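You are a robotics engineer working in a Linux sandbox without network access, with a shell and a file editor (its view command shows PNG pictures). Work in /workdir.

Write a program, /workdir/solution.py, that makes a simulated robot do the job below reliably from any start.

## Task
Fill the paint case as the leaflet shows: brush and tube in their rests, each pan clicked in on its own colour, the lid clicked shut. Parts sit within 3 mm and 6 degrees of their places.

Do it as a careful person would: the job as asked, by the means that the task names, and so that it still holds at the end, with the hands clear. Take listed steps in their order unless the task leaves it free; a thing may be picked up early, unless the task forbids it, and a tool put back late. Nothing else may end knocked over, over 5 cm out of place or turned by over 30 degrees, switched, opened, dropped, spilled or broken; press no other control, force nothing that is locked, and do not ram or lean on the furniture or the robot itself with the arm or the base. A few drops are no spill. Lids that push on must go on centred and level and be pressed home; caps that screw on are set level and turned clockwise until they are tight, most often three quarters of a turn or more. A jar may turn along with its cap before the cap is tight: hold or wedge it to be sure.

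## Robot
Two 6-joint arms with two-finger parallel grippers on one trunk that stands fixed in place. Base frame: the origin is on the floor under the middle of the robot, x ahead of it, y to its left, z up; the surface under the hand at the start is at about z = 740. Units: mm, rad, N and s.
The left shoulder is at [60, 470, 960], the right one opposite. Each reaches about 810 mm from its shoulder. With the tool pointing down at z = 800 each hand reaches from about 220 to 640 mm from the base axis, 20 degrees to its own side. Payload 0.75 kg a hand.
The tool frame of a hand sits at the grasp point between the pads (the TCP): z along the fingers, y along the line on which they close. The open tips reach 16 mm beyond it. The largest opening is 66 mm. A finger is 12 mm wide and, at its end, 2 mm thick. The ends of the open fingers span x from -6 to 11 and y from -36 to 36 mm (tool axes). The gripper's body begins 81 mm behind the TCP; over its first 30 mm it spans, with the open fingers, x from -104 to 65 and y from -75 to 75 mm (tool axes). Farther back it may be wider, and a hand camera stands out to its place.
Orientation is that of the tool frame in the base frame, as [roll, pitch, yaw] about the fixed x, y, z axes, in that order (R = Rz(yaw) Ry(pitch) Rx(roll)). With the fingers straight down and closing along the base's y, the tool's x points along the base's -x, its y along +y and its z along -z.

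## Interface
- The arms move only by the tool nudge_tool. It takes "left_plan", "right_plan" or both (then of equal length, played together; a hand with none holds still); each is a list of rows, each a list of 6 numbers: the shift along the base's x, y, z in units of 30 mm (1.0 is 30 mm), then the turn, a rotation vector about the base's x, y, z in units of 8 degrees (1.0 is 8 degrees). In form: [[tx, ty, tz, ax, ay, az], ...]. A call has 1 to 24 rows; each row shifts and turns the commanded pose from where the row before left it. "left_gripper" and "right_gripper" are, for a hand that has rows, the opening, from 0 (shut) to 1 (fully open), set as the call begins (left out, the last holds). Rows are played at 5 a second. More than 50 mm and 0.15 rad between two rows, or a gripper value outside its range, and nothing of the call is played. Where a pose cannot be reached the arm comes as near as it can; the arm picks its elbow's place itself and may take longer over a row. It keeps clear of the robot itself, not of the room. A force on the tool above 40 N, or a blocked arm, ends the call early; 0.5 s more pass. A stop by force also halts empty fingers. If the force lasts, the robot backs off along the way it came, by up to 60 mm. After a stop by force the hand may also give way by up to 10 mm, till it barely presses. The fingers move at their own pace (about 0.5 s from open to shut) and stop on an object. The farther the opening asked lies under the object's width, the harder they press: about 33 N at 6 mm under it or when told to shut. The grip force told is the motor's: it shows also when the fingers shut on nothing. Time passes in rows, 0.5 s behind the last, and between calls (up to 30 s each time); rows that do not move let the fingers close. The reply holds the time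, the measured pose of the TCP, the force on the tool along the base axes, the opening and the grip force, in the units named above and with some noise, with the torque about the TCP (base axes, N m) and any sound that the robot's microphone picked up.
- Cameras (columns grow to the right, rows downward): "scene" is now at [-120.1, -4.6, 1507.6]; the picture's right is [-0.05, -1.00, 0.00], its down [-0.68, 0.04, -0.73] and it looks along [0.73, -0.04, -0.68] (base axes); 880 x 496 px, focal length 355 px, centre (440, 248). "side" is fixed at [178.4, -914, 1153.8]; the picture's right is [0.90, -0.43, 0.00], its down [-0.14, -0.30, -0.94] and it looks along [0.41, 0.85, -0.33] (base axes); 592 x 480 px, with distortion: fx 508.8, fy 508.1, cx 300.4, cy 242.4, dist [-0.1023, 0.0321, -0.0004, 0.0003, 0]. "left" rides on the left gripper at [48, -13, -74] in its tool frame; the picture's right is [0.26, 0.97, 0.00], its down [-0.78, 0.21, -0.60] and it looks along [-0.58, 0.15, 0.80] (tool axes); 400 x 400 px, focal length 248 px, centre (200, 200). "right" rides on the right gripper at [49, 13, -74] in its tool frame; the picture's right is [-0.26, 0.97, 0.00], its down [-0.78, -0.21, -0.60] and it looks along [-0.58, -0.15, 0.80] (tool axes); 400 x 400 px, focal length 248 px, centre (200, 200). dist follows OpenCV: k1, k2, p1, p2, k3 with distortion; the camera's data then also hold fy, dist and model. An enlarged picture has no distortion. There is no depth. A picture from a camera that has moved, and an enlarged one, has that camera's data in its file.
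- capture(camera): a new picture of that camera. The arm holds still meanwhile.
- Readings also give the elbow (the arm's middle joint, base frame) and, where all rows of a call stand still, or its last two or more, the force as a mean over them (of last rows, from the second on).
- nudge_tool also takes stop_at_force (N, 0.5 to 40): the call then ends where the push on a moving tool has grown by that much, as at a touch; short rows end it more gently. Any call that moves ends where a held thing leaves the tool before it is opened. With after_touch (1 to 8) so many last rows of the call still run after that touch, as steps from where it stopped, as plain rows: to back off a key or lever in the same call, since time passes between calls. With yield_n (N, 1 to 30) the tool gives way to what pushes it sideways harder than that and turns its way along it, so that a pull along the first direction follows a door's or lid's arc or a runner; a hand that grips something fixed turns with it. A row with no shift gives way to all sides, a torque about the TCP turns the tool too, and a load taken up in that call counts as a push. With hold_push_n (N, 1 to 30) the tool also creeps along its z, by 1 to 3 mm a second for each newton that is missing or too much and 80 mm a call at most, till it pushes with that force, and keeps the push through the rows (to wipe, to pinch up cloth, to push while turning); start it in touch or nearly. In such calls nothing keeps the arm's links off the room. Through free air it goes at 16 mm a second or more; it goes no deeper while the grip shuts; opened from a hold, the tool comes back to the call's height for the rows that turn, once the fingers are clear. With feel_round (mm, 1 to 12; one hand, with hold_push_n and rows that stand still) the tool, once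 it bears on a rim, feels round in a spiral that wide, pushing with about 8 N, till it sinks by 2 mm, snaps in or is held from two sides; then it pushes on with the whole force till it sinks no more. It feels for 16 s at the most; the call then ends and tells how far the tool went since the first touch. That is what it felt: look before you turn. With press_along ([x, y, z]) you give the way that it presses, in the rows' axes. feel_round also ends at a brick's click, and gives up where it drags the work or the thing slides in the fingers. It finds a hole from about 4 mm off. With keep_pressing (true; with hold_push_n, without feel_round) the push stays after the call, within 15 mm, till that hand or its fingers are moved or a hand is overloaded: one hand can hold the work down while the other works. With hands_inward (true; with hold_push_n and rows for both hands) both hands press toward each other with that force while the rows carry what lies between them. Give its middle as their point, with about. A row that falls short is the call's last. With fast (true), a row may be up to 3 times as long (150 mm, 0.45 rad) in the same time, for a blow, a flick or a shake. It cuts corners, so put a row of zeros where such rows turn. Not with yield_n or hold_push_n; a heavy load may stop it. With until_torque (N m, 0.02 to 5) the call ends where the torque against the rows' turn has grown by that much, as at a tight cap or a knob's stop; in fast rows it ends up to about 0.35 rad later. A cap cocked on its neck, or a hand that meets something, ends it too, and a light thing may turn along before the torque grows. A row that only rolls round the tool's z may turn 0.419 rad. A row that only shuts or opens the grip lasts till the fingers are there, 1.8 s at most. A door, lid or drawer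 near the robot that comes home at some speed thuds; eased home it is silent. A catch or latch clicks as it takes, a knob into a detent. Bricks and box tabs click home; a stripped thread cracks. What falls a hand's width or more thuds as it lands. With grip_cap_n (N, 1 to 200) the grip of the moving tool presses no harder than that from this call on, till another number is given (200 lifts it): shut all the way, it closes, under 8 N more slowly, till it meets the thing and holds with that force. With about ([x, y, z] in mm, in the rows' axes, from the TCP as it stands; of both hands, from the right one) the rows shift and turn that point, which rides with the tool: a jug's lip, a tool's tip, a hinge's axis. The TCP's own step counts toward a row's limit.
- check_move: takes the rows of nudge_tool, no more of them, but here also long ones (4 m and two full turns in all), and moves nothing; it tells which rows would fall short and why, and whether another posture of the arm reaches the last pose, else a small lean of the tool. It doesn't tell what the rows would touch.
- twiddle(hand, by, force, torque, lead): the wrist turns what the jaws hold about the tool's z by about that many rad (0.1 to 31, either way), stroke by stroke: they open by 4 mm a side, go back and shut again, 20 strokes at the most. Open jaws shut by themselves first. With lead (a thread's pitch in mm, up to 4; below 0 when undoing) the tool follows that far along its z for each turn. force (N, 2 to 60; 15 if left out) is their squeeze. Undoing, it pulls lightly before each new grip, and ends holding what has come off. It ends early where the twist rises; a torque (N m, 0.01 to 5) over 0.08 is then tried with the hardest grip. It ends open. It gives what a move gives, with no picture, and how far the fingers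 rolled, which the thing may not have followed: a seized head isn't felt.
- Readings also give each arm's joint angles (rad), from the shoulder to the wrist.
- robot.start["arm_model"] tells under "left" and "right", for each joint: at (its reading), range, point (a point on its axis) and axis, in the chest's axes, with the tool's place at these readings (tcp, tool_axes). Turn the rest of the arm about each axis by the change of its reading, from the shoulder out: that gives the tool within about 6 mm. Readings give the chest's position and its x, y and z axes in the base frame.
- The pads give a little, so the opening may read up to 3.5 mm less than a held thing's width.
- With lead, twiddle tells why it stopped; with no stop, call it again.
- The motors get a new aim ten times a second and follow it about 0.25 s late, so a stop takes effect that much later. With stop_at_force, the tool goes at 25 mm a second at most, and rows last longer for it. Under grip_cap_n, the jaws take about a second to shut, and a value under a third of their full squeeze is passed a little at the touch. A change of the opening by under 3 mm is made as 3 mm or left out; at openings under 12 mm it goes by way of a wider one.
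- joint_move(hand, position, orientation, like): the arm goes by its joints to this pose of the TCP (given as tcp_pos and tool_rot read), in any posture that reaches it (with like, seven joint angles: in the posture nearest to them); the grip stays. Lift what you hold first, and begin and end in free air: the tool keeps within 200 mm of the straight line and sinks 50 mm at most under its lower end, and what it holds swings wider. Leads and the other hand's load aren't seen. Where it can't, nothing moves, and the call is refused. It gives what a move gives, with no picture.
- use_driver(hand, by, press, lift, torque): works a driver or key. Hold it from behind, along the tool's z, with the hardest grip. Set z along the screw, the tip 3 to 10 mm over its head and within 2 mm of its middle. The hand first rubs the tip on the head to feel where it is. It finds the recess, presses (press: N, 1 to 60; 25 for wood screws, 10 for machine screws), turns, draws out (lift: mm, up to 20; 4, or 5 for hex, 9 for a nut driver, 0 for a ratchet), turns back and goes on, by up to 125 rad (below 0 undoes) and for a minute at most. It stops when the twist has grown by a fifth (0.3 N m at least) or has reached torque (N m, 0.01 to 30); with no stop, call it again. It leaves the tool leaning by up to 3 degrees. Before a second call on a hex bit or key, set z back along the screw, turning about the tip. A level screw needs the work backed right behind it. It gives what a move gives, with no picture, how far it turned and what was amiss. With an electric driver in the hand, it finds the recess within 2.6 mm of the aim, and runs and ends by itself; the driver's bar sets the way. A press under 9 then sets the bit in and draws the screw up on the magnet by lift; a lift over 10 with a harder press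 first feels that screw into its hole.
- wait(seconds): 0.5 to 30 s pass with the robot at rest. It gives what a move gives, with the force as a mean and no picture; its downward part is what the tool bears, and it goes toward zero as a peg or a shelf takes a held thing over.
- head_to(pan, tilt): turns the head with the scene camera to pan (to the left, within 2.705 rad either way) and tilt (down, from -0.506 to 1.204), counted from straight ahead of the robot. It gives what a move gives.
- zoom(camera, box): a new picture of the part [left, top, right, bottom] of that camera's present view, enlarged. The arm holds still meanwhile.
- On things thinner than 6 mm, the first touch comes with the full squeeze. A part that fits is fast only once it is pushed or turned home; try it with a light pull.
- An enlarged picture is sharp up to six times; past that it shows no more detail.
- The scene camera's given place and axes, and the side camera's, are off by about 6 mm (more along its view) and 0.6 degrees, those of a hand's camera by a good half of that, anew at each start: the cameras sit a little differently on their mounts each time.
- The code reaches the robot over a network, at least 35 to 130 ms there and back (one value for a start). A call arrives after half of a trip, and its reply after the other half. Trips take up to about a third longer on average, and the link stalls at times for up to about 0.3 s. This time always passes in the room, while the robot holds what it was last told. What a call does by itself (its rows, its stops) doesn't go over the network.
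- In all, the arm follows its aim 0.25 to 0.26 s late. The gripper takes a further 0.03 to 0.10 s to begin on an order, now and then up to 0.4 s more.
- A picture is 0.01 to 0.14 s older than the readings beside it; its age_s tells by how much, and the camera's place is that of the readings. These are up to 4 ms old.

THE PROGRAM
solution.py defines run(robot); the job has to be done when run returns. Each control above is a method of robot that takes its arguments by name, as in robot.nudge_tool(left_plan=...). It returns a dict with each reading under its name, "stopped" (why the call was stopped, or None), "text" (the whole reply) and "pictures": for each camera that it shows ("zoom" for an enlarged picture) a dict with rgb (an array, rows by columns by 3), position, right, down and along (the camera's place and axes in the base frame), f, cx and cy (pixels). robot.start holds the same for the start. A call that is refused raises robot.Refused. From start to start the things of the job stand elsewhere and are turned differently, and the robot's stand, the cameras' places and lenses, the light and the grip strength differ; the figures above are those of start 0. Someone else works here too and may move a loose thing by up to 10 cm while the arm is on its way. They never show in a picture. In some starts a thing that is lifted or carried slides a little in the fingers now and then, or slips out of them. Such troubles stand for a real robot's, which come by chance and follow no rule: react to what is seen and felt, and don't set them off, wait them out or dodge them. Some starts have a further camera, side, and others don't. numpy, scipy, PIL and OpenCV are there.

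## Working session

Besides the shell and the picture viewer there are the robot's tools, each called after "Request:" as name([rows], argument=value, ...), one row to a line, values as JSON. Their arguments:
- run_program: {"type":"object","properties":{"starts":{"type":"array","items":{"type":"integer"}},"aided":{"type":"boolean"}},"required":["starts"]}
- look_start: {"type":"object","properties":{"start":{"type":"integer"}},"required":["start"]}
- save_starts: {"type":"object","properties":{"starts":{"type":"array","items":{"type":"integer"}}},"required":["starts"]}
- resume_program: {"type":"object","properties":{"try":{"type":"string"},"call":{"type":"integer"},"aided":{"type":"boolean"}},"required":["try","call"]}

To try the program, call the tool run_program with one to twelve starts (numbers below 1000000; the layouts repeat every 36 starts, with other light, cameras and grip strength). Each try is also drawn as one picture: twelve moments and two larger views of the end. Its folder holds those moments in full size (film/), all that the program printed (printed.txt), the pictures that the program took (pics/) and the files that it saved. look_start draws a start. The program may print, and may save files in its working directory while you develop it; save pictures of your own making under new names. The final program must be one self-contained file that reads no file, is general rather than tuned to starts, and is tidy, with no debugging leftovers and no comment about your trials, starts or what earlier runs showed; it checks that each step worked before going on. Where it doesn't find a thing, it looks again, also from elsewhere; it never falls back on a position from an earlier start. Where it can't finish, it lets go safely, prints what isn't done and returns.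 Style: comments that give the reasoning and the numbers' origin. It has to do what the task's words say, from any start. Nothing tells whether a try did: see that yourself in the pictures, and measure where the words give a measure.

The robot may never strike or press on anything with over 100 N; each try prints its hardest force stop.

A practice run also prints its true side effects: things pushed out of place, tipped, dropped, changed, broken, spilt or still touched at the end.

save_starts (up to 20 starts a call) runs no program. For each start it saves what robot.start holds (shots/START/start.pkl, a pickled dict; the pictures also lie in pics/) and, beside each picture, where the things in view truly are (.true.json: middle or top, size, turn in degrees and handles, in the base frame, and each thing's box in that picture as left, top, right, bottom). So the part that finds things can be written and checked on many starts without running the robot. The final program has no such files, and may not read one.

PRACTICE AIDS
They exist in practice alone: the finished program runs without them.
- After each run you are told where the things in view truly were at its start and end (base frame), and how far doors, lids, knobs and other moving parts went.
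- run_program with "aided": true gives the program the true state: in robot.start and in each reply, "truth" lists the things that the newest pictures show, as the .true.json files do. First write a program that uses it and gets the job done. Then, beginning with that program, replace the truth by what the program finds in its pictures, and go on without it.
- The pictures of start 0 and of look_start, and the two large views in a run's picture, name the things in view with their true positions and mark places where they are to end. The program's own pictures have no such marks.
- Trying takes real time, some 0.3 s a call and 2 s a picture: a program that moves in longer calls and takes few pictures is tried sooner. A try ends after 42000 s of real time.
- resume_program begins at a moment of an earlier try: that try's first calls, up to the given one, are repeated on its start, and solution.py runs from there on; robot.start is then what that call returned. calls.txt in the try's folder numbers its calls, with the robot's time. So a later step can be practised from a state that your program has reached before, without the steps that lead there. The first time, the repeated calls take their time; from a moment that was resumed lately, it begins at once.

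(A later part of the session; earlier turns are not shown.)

```bash
cd /workdir && ls dev && wc -l dev/p*.py dev/harness.py && cat dev/p1_arm.py
```

```text
__pycache__
a1.py
build.sh
close.pkl
core.py
harness.py
heldstat.py
k2.py
kin.py
lowstat.py
p1_arm.py
p2_vision.py
p3_eye.py
p4_plan.py
p5_job.py
pnp.py
sol_job.py
t1.py
t10.py
t11.py
t12.py
t2.py
t20.py
t21.py
t22.py
t23.py
t24.py
t25.py
t26.py
t27.py
t28.py
t3.py
t30.py
t31.py
t32.py
t33.py
t4.py
t5.py
t6.py
t7.py
t8.py
t9.py
u.py
  284 dev/p1_arm.py
  339 dev/p2_vision.py
   87 dev/p3_eye.py
  176 dev/p4_plan.py
  382 dev/p5_job.py
   59 dev/pnp.py
   72 dev/harness.py
 1399 total
import re
from collections import namedtuple

import cv2
import numpy as np
from scipy.optimize import least_squares
from scipy.spatial.transform import Rotation


class Trouble(Exception):
    """A step did not go as planned; the job looks again and retries."""


# ---------------------------------------------------------------- geometry

def turn(vector):
    return cv2.Rodrigues(np.asarray(vector, float))[0]


def turn_vector(matrix):
    return Rotation.from_matrix(matrix).as_rotvec()


def about_x(a):
    return np.array([[1, 0, 0], [0, np.cos(a), -np.sin(a)], [0, np.sin(a), np.cos(a)]])


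def about_y(a):
    return np.array([[np.cos(a), 0, np.sin(a)], [0, 1, 0], [-np.sin(a), 0, np.cos(a)]])


def about_z(a):
    return np.array([[np.cos(a), -np.sin(a), 0], [np.sin(a), np.cos(a), 0], [0, 0, 1]])


def frame(position=(0, 0, 0), axes=np.eye(3)):
    pose = np.eye(4)
    pose[:3, :3], pose[:3, 3] = axes, position
    return pose


def flat(x, y, z, yaw=0.0):
    return frame((x, y, z), about_z(yaw))


def offset(six):
    """The pose of a shift (first three numbers) and a rotation vector (last three)."""
    return frame(six[:3], turn(six[3:]))


def difference(pose, other):
    """The six numbers for which pose @ offset(six) is other."""
    between = inverse(pose) @ other
    return np.r_[between[:3, 3], turn_vector(between[:3, :3])]


def inverse(pose):
    return frame(-pose[:3, 3] @ pose[:3, :3], pose[:3, :3].T)


def apply(pose, points):
    return points @ pose[:3, :3].T + pose[:3, 3]


def raised(pose, by):
    return frame((0, 0, by)) @ pose


def backed(hand, by):
    return hand @ frame((0, 0, -by))


def yaw_of(pose):
    return np.arctan2(pose[1, 0], pose[0, 0])


def wrap(angle):
    return (angle + np.pi) % (2 * np.pi) - np.pi


def leaning(azimuth, lean, spin=0.0):
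    """Tool axes with the fingers leaning from straight down toward an azimuth."""
    return about_z(azimuth) @ about_y(np.pi - lean) @ about_z(spin)


norm, rad = np.linalg.norm, np.radians


# ---------------------------------------------------------------- the arms

# The middle of the fingers' ends in the tool frame. All hand poses below refer to this point.
TIP = frame((3.6, 0, 16.75))
FULL_OPENING = 66.0
# The fingertips travel at this height, well over the lid's handle at 781.
SAFE_HEIGHT = 830.0

# The soft joints, shoulder to wrist, measured with the hand 540 mm out: how far the command has
# to lead a joint to carry the arm's weight (SAG) and to beat its friction (PLAY), in rad, and
# how stiff the joint is, in N mm per rad.
SAG = np.array([0, -20, -6.5, 0, -3, 0]) * 1e-3
PLAY = np.array([1.7, 14, 6.5, 2, 2, 2.5]) * 1e-3
STIFFNESS = np.array([200, 300, 230, 60, 80, 40]) * 1e3


class Arm:
    """One arm in closed form, with its soft joints made to arrive where they are sent.

    Joint angles are as read, with the waist and the two rolls counted the left arm's way.
    `errors` is what the true angles have on top; the calibration finds it.
    """

    def __init__(self, robot, side):
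        self.robot, self.side = robot, side
        model = robot.start["arm_model"][side]
        points = np.array(model["point"])
        upper = points[3] - points[1]
        self.shoulder = points[1] + robot.start["chest position"]
        self.lengths = norm([upper, points[5] - points[3], model["tcp"] - points[5]], axis=1)
        self.crank = np.arctan2(np.cross((0, 0, 1), upper) @ model["axis"][1], upper[2]) - model["at"][1]
        self.limits = np.array(model["range"])[[0, 1, 3, 4, 5, 6]]
        # The elbow and the wrist are kept bent, away from where the arm would change its posture.
        self.limits[2, 0], self.limits[4, 0] = self.crank + 0.2, 0.2
        self.errors = np.zeros(6)
        self.command, self.aim, self.parked = None, None, False
        self.load, self.held, self.clicked = None, None, False
        self.take(robot.start)

    # -- kinematics

    def forward(self, q):
        waist = about_z(-q[0])
        forearm = waist @ about_y(q[1] + q[2])
        tool = forearm @ about_z(-q[3]) @ about_y(q[4]) @ about_z(-q[5])
        upper = waist @ about_y(q[1] + self.crank)
        return frame(self.shoulder + self.lengths @ [upper[:, 2], forearm[:, 2], tool[:, 2]], tool)

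    def backward(self, tool):
        a, b, c = self.lengths
        wrist = tool[:3, 3] - c * tool[:3, 2] - self.shoulder
        d = norm(wrist)
        slope = np.arccos(wrist[2] / d)
        upper = slope - np.arccos(min(1, (a * a + d * d - b * b) / (2 * a * d)))
        forearm = slope + np.arccos(min(1, (b * b + d * d - a * a) / (2 * b * d)))
        waist = -np.arctan2(wrist[1], wrist[0])
        rest = (about_z(-waist) @ about_y(forearm)).T @ tool[:3, :3]
        return np.array([waist, upper - self.crank, forearm - upper + self.crank,
                         -np.arctan2(rest[1, 2], rest[0, 2]), np.arccos(rest[2, 2]),
                         -np.arctan2(rest[2, 1], -rest[2, 0])])

    def hand_at(self, q):
        return self.forward(q + self.errors) @ TIP

    def joints_for(self, hand):
        return self.backward(hand @ inverse(TIP)) - self.errors

    def room(self, q):
        """How far (rad) a posture, or the worst of a path, is from the joints' limits."""
        return min((q - self.limits[:, 0]).min(), (self.limits[:, 1] - q).min())

    def levers(self, q):
        """The fingertips' shift for each joint's turn, mm per rad, one row a joint."""
        here = self.hand_at(q)[:3, 3]
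        return np.array([self.hand_at(q + step)[:3, 3] - here for step in np.eye(6) * 1e-5]) * 1e5

    def bearing(self, point):
        return np.arctan2(point[1] - self.shoulder[1], point[0] - self.shoulder[0])

    # -- readings

    def take(self, reply):
        axes = Rotation.from_euler("xyz", reply[self.side + "_tool_rot"]).as_matrix()
        self.q = self.backward(frame(reply[self.side + "_tcp_pos"], axes))
        self.width = reply[self.side + "_width"]
        # A catch snaps as it takes, and pops as it lets go again.
        for sound in re.findall("snap|click|pop", " ".join(re.findall("heard:.*", reply["text"]))):
            self.clicked = sound != "pop"

    @property
    def hand(self):
        return self.hand_at(self.q)

    def holds(self):
        """Whether the load is between the fingers. The pads give, so they read up to 3.5 mm under its width."""
        return self.load is not None and abs(self.width - self.load.width + 1.5) < 3

    # -- moving

    def lead(self, q, heading=0):
        """The joint command that holds the arm at q, or drives it there with the joints' heading."""
        load = np.ones(6)
        load[1] = norm(self.forward(q)[:2, 3] - self.shoulder[:2]) / 540
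        return q + SAG * load + heading * PLAY * (0.25 + 0.75 * load)

    def send(self, commands, **options):
        """Play joint commands as rows. Rows are relative, so the commanded pose is kept count of."""
        rows = []
        for q in np.clip(commands, *self.limits.T):
            goal = self.forward(q)
            shift = goal[:3, 3] - self.command[:3, 3]
            swing = turn_vector(goal[:3, :3] @ self.command[:3, :3].T)
            parts = int(max(norm(shift) / 48, norm(swing) / 0.14)) + 1
            rows += [(np.r_[shift / 30, swing / rad(8)] / parts).round(7).tolist()] * parts
            self.command, self.aim = goal, q
        self.parked = False
        for first in range(0, len(rows), 24):
            reply = self.robot.nudge_tool(**{self.side + "_plan": rows[first:first + 24]}, **options)
            self.take(reply)
            if reply["stopped"]:
                self.command, self.aim = self.forward(self.q), self.q
                raise Trouble(f"the {self.side} arm stopped: {reply['stopped']}")

    def follow(self, path, opening=None):
        """Drive the joints along a path and leave them in the middle of their play, where they don't creep."""
        commands, heading, last = [], np.zeros(6), self.q
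        for q in path:
            heading = np.where(abs(q - last) > 1e-5, np.sign(q - last), heading)
            commands.append(self.lead(q, heading))
            last = q
        options = {} if opening is None else {self.side + "_gripper": opening / FULL_OPENING}
        self.send(commands + [commands[-1], self.lead(last)], **options)

    def line(self, start, goal, long_way=False):
        """Joint angles along a straight line on which a level load stays level."""
        change = goal[:3, :3] @ start[:3, :3].T
        yaw = np.arctan2(change[1, 0] - change[0, 1], change[0, 0] + change[1, 1])
        swing = turn_vector(about_z(-yaw) @ change)
        yaw -= long_way * np.copysign(2 * np.pi, yaw)
        shift = goal[:3, 3] - start[:3, 3]
        count = int(max(norm(shift) / 20, (abs(yaw) + norm(swing)) / 0.08)) + 4
        hands = [frame(start[:3, 3] + t * shift, about_z(t * yaw) @ turn(t * swing) @ start[:3, :3])
                 for t in eased(count)]
        return np.unwrap([self.joints_for(hand) for hand in hands], axis=0)[1:]

    def go(self, *hands, opening=None):
        """Straight lines through the given hand poses."""
        self.follow(np.vstack([self.line(*ends) for ends in zip((self.hand,) + hands, hands)]), opening)

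    def settle(self, hand, within):
        """Correct what a move has left over, and return the distance that remains."""
        for _ in range(3):
            if norm(self.hand[:3, 3] - hand[:3, 3]) > within:
                self.follow([self.joints_for(hand)])
        return norm(self.hand[:3, 3] - hand[:3, 3])

    def swing(self, hand, opening=None):
        """Take the empty hand to a pose by the joints, up and over everything on the table."""
        stops = [raised(pose, max(0, SAFE_HEIGHT - pose[2, 3])) for pose in (self.hand, hand)] + [hand]
        path = [self.q]
        for stop in stops:
            change = self.joints_for(stop) - path[-1]
            count = max(norm(stop[:3, 3] - self.hand_at(path[-1])[:3, 3]) / 26, abs(change).max() / 0.1)
            if count > 0.01:
                path += list(path[-1] + eased(int(count) + 3)[1:, None] * change)
        self.follow(path, opening)

    def grip(self, opening, force=200):
        """Move the fingers alone."""
        self.send([self.aim] * 3, **{self.side + "_gripper": opening / FULL_OPENING}, grip_cap_n=force)

    def press(self, hand, force):
        """Press straight down at a hand pose: the command leads each joint by its torque over its stiffness."""
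        q = self.joints_for(hand)
        give = self.levers(q) @ (0, 0, -force) / STIFFNESS
        self.send([self.lead(q, np.tanh(give / 0.01)) + give] * 2)

    def jump(self, q):
        """An absolute move in free air, after which the commanded pose is known for sure."""
        tool, side = self.forward(q), np.sign(self.shoulder[1])
        self.take(self.robot.joint_move(hand=self.side, position=tool[:3, 3].tolist(),
                                        orientation=Rotation.from_matrix(tool[:3, :3]).as_euler("xyz").tolist(),
                                        like=np.insert(q * (side, 1, 1, side, 1, side), 2, 0).tolist()))
        self.command, self.aim = tool, q

    def park(self):
        """Out of the scene camera's view and of the other arm's way."""
        if not self.parked:
            if self.command is not None:
                self.swing(raised(self.hand, max(0, 900 - self.hand[2, 3])))
            self.jump(self.backward(frame((250, 450 * np.sign(self.shoulder[1]), 1020), leaning(0, 0))))
            self.parked = True


def eased(count):
    return (1 - np.cos(np.arange(count + 1) / count * np.pi)) / 2
```

```bash
cd /workdir && cat dev/p2_vision.py
```

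```text
# ---------------------------------------------------------------- the things

TABLE = 740.0

# Colours as shares of the table's colour in the same picture, which cancels light and camera.
COLOURS = {
    "yellow": (1.31, 1.10, 0.25), "orange": (1.31, 0.66, 0.28), "red": (1.12, 0.32, 0.30),
    "pink": (1.29, 0.56, 0.96), "purple": (0.62, 0.38, 0.87), "blue": (0.31, 0.45, 0.98),
    "teal": (0.27, 0.80, 0.83), "green": (0.34, 0.79, 0.42), "brown": (0.65, 0.43, 0.32),
    "black": (0.28, 0.27, 0.28), "grey": (0.72, 0.69, 0.72), "white": (1.30, 1.24, 1.22),
    "tray": (0.84, 0.94, 1.05), "navy": (0.28, 0.44, 0.75), "band": (0.24, 0.39, 0.40),
    "bristle": (1.28, 1.10, 0.87),
}

# The case's frame lies in the middle of its floor, x along the rows. The leaflet's view from above:
ROWS = {36: ("yellow", "orange", "red", "pink", "purple", "blue"),
        -36: ("teal", "green", "brown", "black", "grey", "white")}
WELLS = {colour: (38 * (i - 2.5), y) for y, row in ROWS.items() for i, colour in enumerate(row)}
CASE_FLOOR, TRAY_FLOOR = TABLE + 6, TABLE + 4
FILLED = -1


def drum(radius, *heights):
    a = np.arange(48) * np.pi / 24
    return np.vstack([np.c_[radius * np.cos(a), radius * np.sin(a), np.full(48, z)] for z in heights])


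def rod(*sections):
    """A body of revolution along x, from (x, radius) pairs."""
    return np.vstack([drum(radius, x) for x, radius in sections])[:, [2, 0, 1]]


def box(xs, ys, zs):
    return np.array([(x, y, z) for x in xs for y in ys for z in zs], float)


def finger(opening, side, lengths):
    """A finger's four corners at these distances from its end, in the hand's frame."""
    end = box((-4.8, 4.8), (0, 2), (0,))
    slopes = np.array([(-0.354, 0.097, -1), (-0.354, 0.403, -1), (0.212, 0.097, -1), (0.212, 0.403, -1)])
    return (np.vstack([end + length * slopes for length in lengths]) + (0, opening / 2, 0)) * (1, side, 1)


class Thing:
    """Something on the table, with its last known pose.

    parts are what the cameras go by: convex bodies as (corner points, colour). solids are what the
    hand must miss: (corner points, wall thickness or FILLED). level is the height of the thing's
    frame where it lies at first.
    """

    def __init__(self, name, parts, level=0.0, solids=(), pose=None):
        self.name, self.parts, self.level, self.solids, self.pose = name, parts, level, solids, pose

    def probes(self):
        """Points that must show a part's colour (weight above 0), and points round it that must not."""
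        points, colours, weights = [], [], []
        a = np.arange(12) * np.pi / 6
        around = np.c_[np.cos(a), np.sin(a), 0 * a]
        around /= abs(around).max(1, keepdims=True)
        for corners, colour in self.parts:
            middle, half = (corners.max(0) + corners.min(0)) / 2, np.ptp(corners, axis=0) / 2
            spokes = corners[np.linspace(0, len(corners), 8, endpoint=False).astype(int)] - middle
            points += [middle + spokes * np.maximum(0.8, 1 - 3 / (half + 1e-9)), middle + 0.3 * spokes[::2],
                       middle + around * (half + half[2] + 3)]
            colours += [COLOURS[colour]] * 24
            weights += [1] * 12 + [-1] * 12
        return np.vstack(points), np.array(colours), np.array(weights) * 2 / len(weights)


PAN_TOP = drum(14, 7)
PAN_BODY = np.vstack([drum(14.75, -6.7, 6), PAN_TOP])
TUBE = [(rod((-33, 6.85), (-12, 6.85)), "white"), (rod((-12, 6.85), (7.7, 6.85)), "band"),
        (rod((7.7, 6.85), (20.5, 6.85), (23, 5.8)), "white"), (rod((23, 6), (33, 6)), "black")]
BRUSH = [(rod((-42, 4.8), (0, 5), (30, 4.8), (55, 4.1), (73, 3.2), (76, 1)), "green"),
         (rod((-76, 2), (-66, 4.5), (-59, 4.5)), "bristle")]
HANDLE = [(np.vstack([box(*(np.outer((32, 6.5, 7.5) - cut, (-1, 1)))) for cut in 1 - np.eye(3)]) + (0, 0, 29.5),
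           "navy")]


# The plates across the middle of the case, as x: (half length, height): two rests for the brush,
# a divider, two rests for the tube.
PLATES = {-73: (8.5, 7.5), -4.5: (8.5, 7.5), 44.5: (9, 9.5), 70: (10.5, 9.5), 96: (10.5, 9.5)}
FOOTPRINT = box((-128, 128), (-67, 67), (0,))
CASE_SOLIDS = ([(FOOTPRINT, FILLED), (box((-123, 123), (-62, 62), (5,)), 2)]
               + [(drum(16.4, 4.5) + (x, y, 0), 2) for x, y in WELLS.values()]
               + [(box((x - 1, x + 1), (-half, half), (top,)), FILLED) for x, (half, top) in PLATES.items()])
TRAY_SOLIDS = [(box((-144, 144), (-140, 140), (0,)), FILLED), (box((-141, 141), (-137, 137), (10,)), 5)]
TRAY_RESTS = [(box((95, 115), (y - 3, y + 3), (10,)), FILLED) for y in (82, 13, -71.5, -97.5)]


def case_parts(seated=()):
    """The dots, or the pans that cover them. White on the white floor has no edge to go by."""
    return [((PAN_TOP + (0, 0, 7) if colour in seated else drum(10, 0)) + (x, y, 0), colour)
            for colour, (x, y) in WELLS.items() if colour != "white"]


class Piece(Thing):
    """A thing that goes into the case.

    seat is its place in the case's frame, size is (length, the width that the fingers close on,
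    the height of its frame over its underside), grasps are hand poses in its own frame, and turns
    are the rotations that leave it looking the same.
    """

    def __init__(self, name, parts, level, seat, size, grasps, turns, solids=()):
        super().__init__(name, parts, level, solids)
        self.seat, self.grasps = frame(seat), grasps
        self.length, self.width, self.depth = size
        self.turns = [frame(axes=axes) for axes in turns]
        self.clicks = name not in ("tube", "brush")
        self.seated = False


def pinch(point, lean, past, azimuth=0.0):
    """The hand with its pads on a point and its fingertips `past` beyond it, closing level."""
    return frame(point, leaning(azimuth, lean)) @ frame((0, 0, past))


LEANS = rad([-10, 0, 8, 15, 20, 25, 30, 35, 40])


def pan(colour):
    # The fingers' lowest corner (they are 9.6 mm wide) stays 6.5 mm under the top, 3 mm over the well's ring.
    grasps = [pinch((0, 0, 0.5 + 3.5 * np.cos(lean) + 4.8 * abs(np.sin(lean))), lean, 3.5) for lean in LEANS]
    return Piece(colour, [(PAN_TOP, colour), (PAN_BODY, colour)], TRAY_FLOOR + 7, (*WELLS[colour], 7),
                 (30, 30, 7), grasps, [about_z(a) for a in rad(np.arange(0, 360, 10))])


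def stick(name, parts, level, x, size):
    grasps = [pinch((0, 0, 0), lean, 3, end) for lean in LEANS for end in (0, np.pi)]
    return Piece(name, parts, level, (x, 0, 9), size, grasps, [about_x(a) for a in rad(np.arange(-40, 41, 5))])


def all_pieces():
    """In the leaflet's order. Within one of its steps the order is free, and keeps each arm at work longer."""
    order = "red yellow orange blue purple pink green teal brown grey white black"
    lid = Piece("lid", HANDLE, TRAY_FLOOR, (0, 0, 0), (256, 13, 0),
                [pinch((0, 0, 31), lean, 4) for lean in LEANS[:6]],
                [about_z(0), about_z(np.pi)], [(FOOTPRINT + (0, 0, 22), FILLED)])
    return ([stick("tube", TUBE, TRAY_FLOOR + 8.5, 83.3, (66, 14, 7)),
             stick("brush", BRUSH, TRAY_FLOOR + 10, -39, (152, 10, 5))]
            + [pan(colour) for colour in order.split()] + [lid])


# ---------------------------------------------------------------- seeing

class View:
    """A picture and the pose of its camera (axes: right, down, along)."""

    def __init__(self, rgb, f, centre, pose):
        self.rgb, self.f, self.centre, self.pose = rgb.astype(np.float32), f, np.array(centre), pose
        self.white = np.median(self.rgb[:len(rgb) // 3], axis=(0, 1))

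    def project(self, points):
        local = apply(inverse(self.pose), points)
        return self.centre + self.f * local[..., :2] / np.maximum(local[..., 2:], 1)

    def on_level(self, pixels, z):
        rays = np.c_[(pixels - self.centre) / self.f, np.ones(len(pixels))] @ self.pose[:3, :3].T
        return self.pose[:3, 3] + rays * ((z - self.pose[2, 3]) / np.minimum(rays[:, 2], -1e-3))[:, None]

    def at(self, pixels):
        """The colours at these pixels (rows by columns by 2), NaN where nothing is to be seen."""
        return cv2.remap(self.rgb, (pixels - 0.5).astype(np.float32), None, cv2.INTER_LINEAR,
                         borderValue=(np.nan,) * 3)

    def hide(self, points):
        """Blank out what a convex body covers."""
        hull = cv2.convexHull(self.project(points).astype(np.int32))
        cv2.fillConvexPoly(self.rgb, hull, (np.nan,) * 3)

    def likeness(self, seen, colour):
        """From 0 to 1. Shade changes brightness a lot and hue little, least of all that of greys."""
        wanted = np.log(np.minimum(colour, 255 / self.white) + 0.08).astype(np.float32)
        ratio = np.log(seen / self.white + 0.08) - wanted
        brightness = ratio.mean(-1)
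        hue = (ratio ** 2).sum(-1) - 3 * brightness ** 2
        return np.exp(-0.5 * (hue / (0.06 + 0.28 * wanted.std(-1)) ** 2 + (brightness / 0.3) ** 2))

    def scores(self, thing, poses):
        """How well the thing's colours fit at each pose; what is out of sight counts as a poor fit."""
        points, colours, weights = thing.probes()
        placed = (poses[:, :3, :3] @ points.T + poses[:, :3, 3:]).transpose(0, 2, 1)
        alike = self.likeness(self.at(self.project(placed)), colours)
        return np.where(np.isnan(alike), np.where(weights > 0, 0.3, 0.1), alike) @ weights

    def anneal(self, thing, poses, shift, yaw):
        """Scatter the best poses in the thing's own plane, ever more finely, and return the winner."""
        random = np.random.default_rng(0)
        for scale in 1, 0.5, 0.25, 0.12:
            best = poses[np.argsort(-self.scores(thing, poses))[:12]]
            x, y, a = random.normal(size=(3, 480)) * scale * np.array([[shift], [shift], [yaw]])
            poses = np.vstack([best, np.resize(best, (480, 4, 4)) @ flats(x, y, 0, a)])
        scores = self.scores(thing, poses)
        return poses[scores.argmax()], scores.max()

    def search(self, thing, allowed):
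        """The thing's best level pose among the allowed places on the table, and its score."""
        random = np.random.default_rng(0)
        pixels = np.mgrid[:self.rgb.shape[1]:3, :self.rgb.shape[0]:3].reshape(2, -1).T
        pixels = pixels[allowed(self.on_level(pixels, thing.level))]
        if not len(pixels):
            return flat(0, 0, thing.level), 0
        poses = []
        for corners, colour in thing.parts:
            # Each part is tried where its colour shows, with the thing turned any way about it.
            odds = np.nan_to_num(self.likeness(self.rgb[pixels[:, 1], pixels[:, 0]], COLOURS[colour])) ** 2
            odds = odds.astype(float) + 1e-9
            chosen = random.choice(pixels, 8000 // len(thing.parts), p=odds / odds.sum())
            x, y, _ = self.on_level(chosen + 0.5, thing.level + corners[:, 2].mean()).T
            poses.append(flats(x, y, thing.level, random.uniform(-np.pi, np.pi, len(x)))
                         @ flat(*-corners[:, :2].mean(0), 0))
        return self.anneal(thing, np.vstack(poses), 5, 0.08)

    def trays(self):
        """The two trays: large patches that are bluer than the table (blue over red is 1.25 times its)."""
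        spots = np.stack(np.mgrid[200:800:2, -700:700:2, TABLE + 12:TABLE + 13], -1)[:, :, 0]
        colours = np.nan_to_num(self.at(self.project(spots))) / self.white
        blue = (colours[..., 2] > 1.12 * colours[..., 0]).astype(np.uint8)
        patches = cv2.findContours(cv2.morphologyEx(blue, cv2.MORPH_OPEN, np.ones((5, 5))),
                                   cv2.RETR_EXTERNAL, cv2.CHAIN_APPROX_NONE)[0]
        trays = []
        for patch in sorted(patches, key=cv2.contourArea)[-2:]:
            (x, y), _, angle = cv2.minAreaRect(spots[patch[:, 0, 1], patch[:, 0, 0], :2].astype(np.float32))
            # The near wall's outside shows too, and draws the middle 4 mm toward the robot.
            pose = flat(x + 4, y, TRAY_FLOOR, wrap(4 * rad(angle)) / 4)
            trays.append(Thing("tray", [], solids=TRAY_SOLIDS + TRAY_RESTS * int(y > 0), pose=pose))
        return trays

    def outline(self, thing, pose):
        """Points along each part's outline, with their normals in the picture and the part's colour."""
        points, normals, colours = [], [], []
        for corners, colour in thing.parts:
            pixels = self.project(apply(pose, corners)).astype(np.float32)
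            order = cv2.convexHull(pixels, returnPoints=False)[:, 0]
            order = np.r_[order, order[0]]
            sides = np.diff(pixels[order], axis=0)
            run = np.r_[0, np.cumsum(norm(sides, axis=1))]
            marks = np.linspace(0, run[-1], int(np.clip(run[-1] / 4, 16, 160)), endpoint=False)
            side = sides[np.searchsorted(run, marks, "right") - 1]
            points.append(np.column_stack([np.interp(marks, run, axis) for axis in corners[order].T]))
            normals.append(side[:, ::-1] * (1, -1) / norm(side, axis=1, keepdims=True))
            colours += [COLOURS[colour]] * len(marks)
        return np.vstack(points), np.vstack(normals), np.array(colours)

    def edges(self, pixels, normals, colours, reach):
        """The edges along each normal: where they lie, and their merit (0 to 1, NaN if out of sight).

        An edge is a peak of change in linear light. It has merit if it stands out from the grain
        (about 4 % of the light) and has the part's colour on its inner side.
        """
        steps = np.arange(-int(2 * reach) - 4, int(2 * reach) + 5) / 2
        profiles = self.at(pixels[:, None] + steps[:, None] * normals[:, None])
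        light = (profiles / 255) ** 2.2
        steep = norm(light[:, 4:-2] + light[:, 5:-1] - light[:, 2:-4] - light[:, 1:-5], axis=2)
        before, top, after = steep[:, :-2], steep[:, 1:-1], steep[:, 2:]
        contrast = top / (light[:, 4:-4].sum(2) + 0.1)
        merit = contrast ** 2 / (contrast ** 2 + 0.12 ** 2) * ((top >= before) & (top > after))
        merit *= self.likeness(profiles[:, :-8], colours[:, None]) ** 0.4
        between = (after - before) / np.maximum(2 * top - before - after, 1e-6) / 4
        return steps[4:-4] + np.clip(np.nan_to_num(between), -0.25, 0.25), merit

    def fit(self, thing, pose, doubt, expected=None, reach=5):
        """Fit the outline, starting at a pose that is less than reach (mm) off.

        doubt says how far each of the six numbers may be from the expected pose. Each point is
        drawn to all the edges near it, and what counts as near shrinks step by step.
        """
        expected = pose if expected is None else expected
        change, prior = difference(expected, pose), 1 / np.square(doubt)
        start = np.clip(0.5 * reach * self.f / norm(pose[:3, 3] - self.pose[:3, 3]), 1, 12)
        for width in np.geomspace(start, 0.6, 5):
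            points, normals, colours = self.outline(thing, expected @ offset(change))

            def across(six):
                return (self.project(apply(expected @ offset(six), points)) * normals).sum(1)

            where, merit = self.edges(self.project(apply(expected @ offset(change), points)),
                                      normals, colours, 2.5 * width + 1)
            shown = ~np.isnan(merit[:, merit.shape[1] // 2])
            slopes = np.array([across(change + 1e-4 * step) - across(change) for step in np.eye(6)]).T * 1e4
            moved = np.zeros(6)
            for _ in range(4):
                gaps = where - (slopes @ moved)[:, None]
                pulls = np.nan_to_num(merit) * np.exp(-0.5 * (gaps / width) ** 2)
                support = pulls.sum(1)
                pulls /= support[:, None] + 0.15
                # Neighbouring points err alike, so each counts as if it were a pixel off.
                covariance = np.linalg.inv(slopes.T * pulls.sum(1) @ slopes + np.diag(prior))
                moved += covariance @ (slopes.T @ (pulls * gaps).sum(1) - prior * (change + moved))
            change = change + moved
        good = (support > 0.2).sum()
        return Sighting(expected @ offset(change), covariance, good / max(shown.sum(), 1), good)

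    def spot(self, thing, allowed, doubt):
        """The pose of a thing that may be anywhere among the allowed places, or None."""
        pose, score = self.search(thing, allowed)
        seen = self.fit(thing, pose, doubt)
        return seen.pose if score > 0.3 and seen.share > 0.45 else None

    def locate(self, thing, expected, doubt, shift, yaw):
        """Find a thing that is expected within about shift (mm) and yaw (rad): by colour, then by outline."""
        pose, _ = self.anneal(thing, expected[None], shift, yaw)
        steps = [step for step in np.diag(np.minimum(doubt, (3, 3, 0, 0.25, 0.25, 0))) if step.max() > 0.1]
        starts = [pose] + [pose @ offset(sign * step) for step in steps for sign in (1, -1)]
        return max((self.fit(thing, start, doubt, pose) for start in starts), key=lambda seen: seen.count)


# A fitted pose, its covariance, and the share and number of outline points that lie on an edge.
Sighting = namedtuple("Sighting", "pose covariance share count")


def flats(x, y, z, yaw):
    poses = np.tile(np.eye(4), (len(x), 1, 1))
    poses[:, 0, 3], poses[:, 1, 3], poses[:, 2, 3] = x, y, z
    poses[:, 0, 0] = poses[:, 1, 1] = np.cos(yaw)
    poses[:, 0, 1], poses[:, 1, 0] = -np.sin(yaw), np.sin(yaw)
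    return poses


def camera_pose(picture):
    axes = np.column_stack([picture["right"], picture["down"], picture["along"]])
    return frame(picture["position"], Rotation.from_matrix(axes).as_matrix())


def mosaic(pictures):
    """Enlarged pictures of one camera, left to right, as one view."""
    first, last = pictures[0], pictures[-1]
    height, width = first["rgb"].shape[:2]
    canvas = np.zeros((height, int(first["cx"] + width - last["cx"]) - 4, 3), np.uint8)
    for picture in pictures:
        scale = first["f"] / picture["f"]
        shift = [first[c] - 0.5 - scale * (picture[c] - 0.5) for c in ("cx", "cy")]
        cv2.warpAffine(picture["rgb"], np.c_[scale * np.eye(2), shift], canvas.shape[1::-1], canvas,
                       borderMode=cv2.BORDER_TRANSPARENT)
    return View(canvas, first["f"], (first["cx"], first["cy"]), camera_pose(first))
```

```bash
cd /workdir && cat dev/p3_eye.py dev/p4_plan.py
```

```text
# ---------------------------------------------------------------- the hand cameras

class Eye:
    """The camera on one hand. Its pose comes from the corrected joints and the measured mount."""

    def __init__(self, arm):
        self.arm = arm
        self.told = inverse(arm.forward(arm.q)) @ camera_pose(arm.robot.start["pictures"][arm.side])
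        self.mount = inverse(TIP) @ self.told
        self.fingers = None

    def view(self, picture, scene):
        """A picture as a view, in the colours of the scene camera's view of the same table."""
        self.arm.q = self.arm.backward(camera_pose(picture) @ inverse(self.told))
        view = View(picture["rgb"], picture["f"], (picture["cx"], picture["cy"]), self.arm.hand @ self.mount)
        pixels = np.mgrid[4:400:8, 4:110:8].reshape(2, -1).T
        spots = view.on_level(pixels, TABLE)[None]
        ratios = (view.at(pixels[None]) * scene.white / (scene.at(scene.project(spots)) + 1))[0]
        ratios = ratios[~np.isnan(ratios[:, 0]) & on_table(spots[0])]
        if len(ratios) > 50:
            view.white = np.median(ratios, axis=0)
        return view

    def look(self, scene):
        """A new view without the fingers, which hide much of it and are as dark as the black pan."""
        view = self.view(self.arm.robot.capture(camera=self.arm.side)["pictures"][self.arm.side], scene)
        for side in 1, -1:
            view.hide(apply(self.arm.hand, finger(self.arm.width - 1, side, (-0.5, 75))))
        return view

    def find_fingers(self):
        """The camera sits some millimetres off its told place: the open fingers' outline says how.

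        The fingers are dark and stand still, so the brighter of two pictures shows them best.
        """
        if self.arm.width < FULL_OPENING - 1:
            self.arm.grip(FULL_OPENING)
        first, second = (reply["pictures"][self.arm.side]
                         for reply in (self.arm.robot.start, self.arm.robot.capture(camera=self.arm.side)))
        self.mount = inverse(TIP) @ self.told
        view = View(np.maximum(first["rgb"], second["rgb"]), first["f"], (first["cx"], first["cy"]), self.mount)
        view.rgb = np.repeat(view.rgb.max(2, keepdims=True), 3, axis=2)
        view.white = np.full(3, 200.0)
        fingers = Thing("fingers", [(finger(FULL_OPENING, side, (0, 25)), "black") for side in (1, -1)])
        doubt = (3, 3, 5, 0.005, 0.005, 0.005)
        guesses = [frame(shift) for shift in box((-5, 0, 5), (-4, 0, 4), (0,))]
        sightings = [view.fit(fingers, guess, doubt, np.eye(4), 6) for guess in guesses]
        best = max(sightings, key=lambda sighting: sighting.count)
        self.fingers = best._replace(pose=inverse(self.mount) @ best.pose)
        self.mount = inverse(self.fingers.pose)


def on_table(points):
    """The part of the table between the robot's plate and the leaflet, where the job's things can be."""
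    return (points[..., 0] > 220) & (points[..., 0] < 725) & (abs(points[..., 1]) < 600)


def weighed(covariance, miss):
    return np.linalg.solve(np.linalg.cholesky(covariance), miss)


def calibrate(eyes, sightings, places):
    """Find the joints' errors and the cameras' mounts from sightings of the case.

    A sighting is (eye, joint angles, index of the case's place, the case as the camera saw it).
    places are (x, y, yaw) by the scene camera. Returns the places as fitted, and the worst miss.
    """
    # What the readings' steps of 1.5 mrad and the arm's flexing add to a sighting's own doubt.
    floor = np.diag(np.square([0.4, 0.4, 0.4, 0.002, 0.002, 0.002]))
    first = 12 * len(eyes)

    def misses(x):
        rows = [((x[first:].reshape(-1, 3) - places) / (12, 12, 0.02)).ravel()]
        for eye, (errors, slip) in zip(eyes, x[:first].reshape(-1, 2, 6)):
            eye.arm.errors, eye.mount = errors, inverse(eye.fingers.pose @ offset(slip))
            rows += [errors / (0.02, 0.02, 0.02, 0.05, 0.03, 0.04), weighed(eye.fingers.covariance, slip)]
        for eye, q, index, seen in sightings:
            x_, y_, yaw = x[first:].reshape(-1, 3)[index]
            expected = inverse(eye.arm.hand_at(q) @ eye.mount) @ flat(x_, y_, CASE_FLOOR, yaw)
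            rows.append(weighed(seen.covariance + floor, difference(seen.pose, expected)))
        return np.concatenate(rows)

    x = least_squares(misses, np.r_[np.zeros(first), np.ravel(places)], x_scale="jac").x
    worst = abs(misses(x)[-6 * len(sightings):]).max()
    return [flat(x_, y_, CASE_FLOOR, yaw) for x_, y_, yaw in x[first:].reshape(-1, 3)], worst


# ---------------------------------------------------------------- planning

class Ground:
    """The height of everything on the table, on a grid of 1 mm."""

    CORNER, SIZE = np.array([100, -700]), np.array([750, 1400])
    RADII = (1, 2, 3, 4, 6)

    def __init__(self, things, taken=None):
        """`taken` is the thing to be gripped, whose own parts are no obstacle."""
        # The robot's plate with a margin, and the space that the leaflet leans into.
        solids = [(box((100, 195), (-700, 700), (850,)), FILLED), (box((775, 850), (-230, 230), (1000,)), FILLED)]
        for thing in things:
            parts = [] if thing is taken else [(corners, FILLED) for corners, _ in thing.parts]
            if thing.pose is not None:
                solids += [(apply(thing.pose, corners), wall) for corners, wall in [*thing.solids, *parts]]
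        self.heights = np.full(self.SIZE, TABLE, np.float32)
        for corners, wall in sorted(solids, key=lambda solid: solid[0][:, 2].max()):
            hull = cv2.convexHull(np.column_stack(self.cells(corners)[::-1]))
            cv2.drawContours(self.heights, [hull], 0, corners[:, 2].max(), wall)
        self.grown = [cv2.dilate(self.heights, cv2.getStructuringElement(cv2.MORPH_ELLIPSE, (2 * r + 1,) * 2))
                      for r in self.RADII]
        self.free = cv2.distanceTransform((self.heights == TABLE).astype(np.uint8), cv2.DIST_L2, 5)

    def cells(self, points):
        cells = np.clip(np.rint(points[..., :2] - self.CORNER), 0, self.SIZE - 1).astype(np.int32)
        return cells[..., 0], cells[..., 1]

    def clearance(self, points):
        """About how far the nearest of these points is from anything, downward or sideways."""
        cells, z = self.cells(points), points[:, 2]
        beside = [max(r, (z - grown[cells]).min()) for r, grown in zip(self.RADII, self.grown)]
        return min((z - self.heights[cells]).min(), *beside)

    def highest(self, start, goal, width):
        """The top of the things in a lane between two poses. None of them stands over 50 mm high."""
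        lane = np.zeros(self.SIZE, np.uint8)
        cv2.line(lane, *(np.ravel(self.cells(pose[:3, 3]))[::-1].tolist() for pose in (start, goal)), 1, width)
        return self.heights[(lane > 0) & (self.heights < TABLE + 100)].max()


def hand_points(opening):
    """Points on the fingers, on the camera's front, on the gripper's body and on the wrist."""
    fingers = np.vstack([finger(opening, side, (0, 2, 4, 7, 10, 14, 19, 25, 35, 50, 70)) for side in (1, -1)])
    return np.vstack([fingers, (fingers + fingers[np.arange(len(fingers)) ^ 2]) / 2,
                      box((61,), (-25, 0, 25), (-80,)), box(np.linspace(-107, 61, 9), np.linspace(-75, 75, 9), (-98,)),
                      box((-45, 45), (-45, 45), (-150, -217))])


def strain(arm, hand, ground, points, spare=0.02):
    """How awkward a hand pose is: 0 is upright and free, infinite is out of reach or in collision.

    spare is the room (rad) that the joints need beyond the pose.
    """
    q = arm.joints_for(hand)
    room = arm.room(q) - spare
    if not room > 0:
        return np.inf
    gap = ground.clearance(apply(hand, points))
    if gap < 0.3:
        return np.inf
    lean = np.arccos(np.clip(-hand[2, 2], -1, 1))
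    return ((max(0, 0.1 - room) / 0.06) ** 2 + max(0, 4 - gap) ** 2 + (lean / 0.4) ** 2
            + 0.5 * q[3] ** 2 + 0.15 * q[5] ** 2)


# Pressing with 30 N takes a command 0.06 rad beyond the shoulder's pose.
PRESS_ROOM = 0.07
# How much wider than a thing the fingers open to let it go.
LOOSE = 7
# Ways for the fingers to come down round a thing, as (strain, how much wider they are, how far to
# one side, how far their sloping backs may brush past something). Beside a rim, one finger has to
# slip down 1 mm from the thing.
ENTRIES = [(0, 11, 0, 0)] + [(8 + 4 * brush, 7, side, brush) for brush in (0, 2, 5) for side in (2.5, -2.5)]

# Taking a piece with a grasp (a hand pose in its frame), at a hand pose and an opening, to a target.
Move = namedtuple("Move", "strain arm grasp hand opening target")


def ranked(arm, piece, pose, grasp, ground, opening, spare):
    """The ways to hold a piece at a pose with a grasp, best first, as (strain, hand pose)."""
    points = hand_points(opening)
    hands = [pose @ same @ grasp for same in piece.turns]
    ways = [(strain(arm, hand, ground, points, spare), hand) for hand in hands]
    return sorted((way for way in ways if way[0] < np.inf), key=lambda way: way[0])


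def plan_transfer(arm, piece, start, target, ground):
    """The best move with a grasp that serves both where the piece lies and at the target."""
    best = Move(np.inf, arm, None, None, None, target)
    puts = [(put, grasp) for grasp in piece.grasps
            for put, _ in ranked(arm, piece, target, grasp, ground, piece.width + LOOSE, PRESS_ROOM)[:1]]
    for extra, wider, side, brush in ENTRIES:
        for put, grasp in puts:
            if extra + put < best.strain:
                for take, hand in ranked(arm, piece, start, grasp @ frame((0, side, 0)), ground,
                                         piece.width + wider - 2 * brush, 0.02)[:1]:
                    if extra + put + take < best.strain:
                        best = Move(extra + put + take, arm, grasp, hand, piece.width + wider, target)
    return best


def stopovers(arm, piece, ground):
    """Poses of the piece at the freest place on the bare table in front of an arm."""
    spots = box(range(290, 400, 10), np.sign(arm.shoulder[1]) * np.arange(150, 400, 10), (TABLE + piece.depth,))
    free = np.minimum(ground.free[ground.cells(spots)], piece.length / 2 + 35)
    return [flat(*spots[free.argmax()], yaw) for yaw in rad(np.arange(0, 360, 30)) if free.max() > piece.length / 2]


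def plan_move(arms, piece, seat, ground):
    """The best move to the seat. Where no grasp suits both ends, the piece is laid down on the way."""
    moves = [plan_transfer(arm, piece, piece.pose, seat, ground) for arm in arms]
    if min(move.strain for move in moves) > 20:
        arm = nearest(arms, piece.pose)
        for stop in stopovers(arm, piece, ground):
            move = plan_transfer(arm, piece, piece.pose, stop, ground)
            if move.grasp is not None:
                onward = plan_transfer(arm, piece, stop, seat, ground)
                moves.append(move._replace(strain=move.strain + onward.strain + 5))
    move = min(moves, key=lambda move: move.strain)
    if move.strain == np.inf:
        raise Trouble(f"there is no way to take the {piece.name}")
    return move


def nearest(arms, pose):
    return min(arms, key=lambda arm: norm(arm.shoulder - pose[:3, 3]))


def awkwardness(places, loads):
    """How badly each of these poses of the case suits the loads, which are (arm, piece).

    Upright fingers reach 600 mm from the shoulder; pans may go in leaning, the others hardly.
    Nearer than x = 300 the leaning wrist comes close to the robot's plate.
    """
    total = np.zeros(len(places))
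    for arm, piece in loads:
        spots = (places @ piece.seat)[:, :2, 3]
        beyond = norm(spots - arm.shoulder[:2], axis=1) - 600
        total += np.maximum(0, beyond / 40 if piece.name in WELLS else (beyond + 45) / 25) ** 2
        total += np.maximum(0, (300 - spots[:, 0]) / 15) ** 2
    return total


def plan_slide(arms, case, trays, pieces):
    """Where to drag the case next: (arm, grip in the case's frame, goal), or None if it stands well."""
    loose = [piece for piece in pieces if piece.pose is not None and not piece.seated]
    loads = [(nearest(arms, piece.pose), piece) for piece in loose]
    x, y, a = np.mgrid[280:600:12, -150:151:12, -90:91:10].reshape(3, -1)
    here = np.r_[case.pose[:2, 3], yaw_of(case.pose)]
    steps = np.c_[x, y, here[2] + rad(a)] - here
    effort = norm(steps * (1, 1, 100), axis=1) / 300
    gains = awkwardness(case.pose[None], loads) - effort - awkwardness(flats(x, y, 0, here[2] + rad(a)), loads)
    # The edge of the case keeps 14 mm from everything, or what it has now.
    corners = FOOTPRINT[[0, 1, 3, 2, 0]]
    edge = np.vstack([np.linspace(p, q, 20) for p, q in zip(corners, corners[1:])])
    floor, ground = Ground(trays + loose), Ground(trays + pieces + [case])
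    needed = np.clip(floor.free[floor.cells(apply(case.pose, edge))].min() - 1, 1, 14)
    points = hand_points(14)
    grips = [(arm, pinch((plate, 0, 4 + 4.8 * abs(np.sin(lean))), lean, 2, side), abs(plate) / 50 + (plate != 44.5))
             for arm in arms for plate in PLATES for lean in LEANS for side in (np.pi / 2, -np.pi / 2)]
    grips = [(strain(arm, case.pose @ grip, ground, points) + extra, arm, grip) for arm, grip, extra in grips]
    grips = sorted((grip for grip in grips if grip[0] < np.inf), key=lambda grip: grip[0])[:12]
    for index in np.argsort(-gains)[:(gains > 1.5).sum()]:
        x, y, yaw = (here + np.linspace(0, 1, 25)[:, None] * steps[index]).T
        way = flats(x, y, case.pose[2, 3], yaw)
        if floor.free[floor.cells((way[:, :3, :3] @ edge.T + way[:, :3, 3:]).transpose(0, 2, 1))].min() < needed:
            continue
        for _, arm, grip in grips:
            if all(strain(arm, pose @ grip, floor, points) < 12 for pose in way[::-4]):
                path = np.array([arm.joints_for(pose @ grip) for pose in way])
                if abs(np.diff(path, axis=0)).max() < 0.5:
                    return arm, grip, way[-1]
    return None
```

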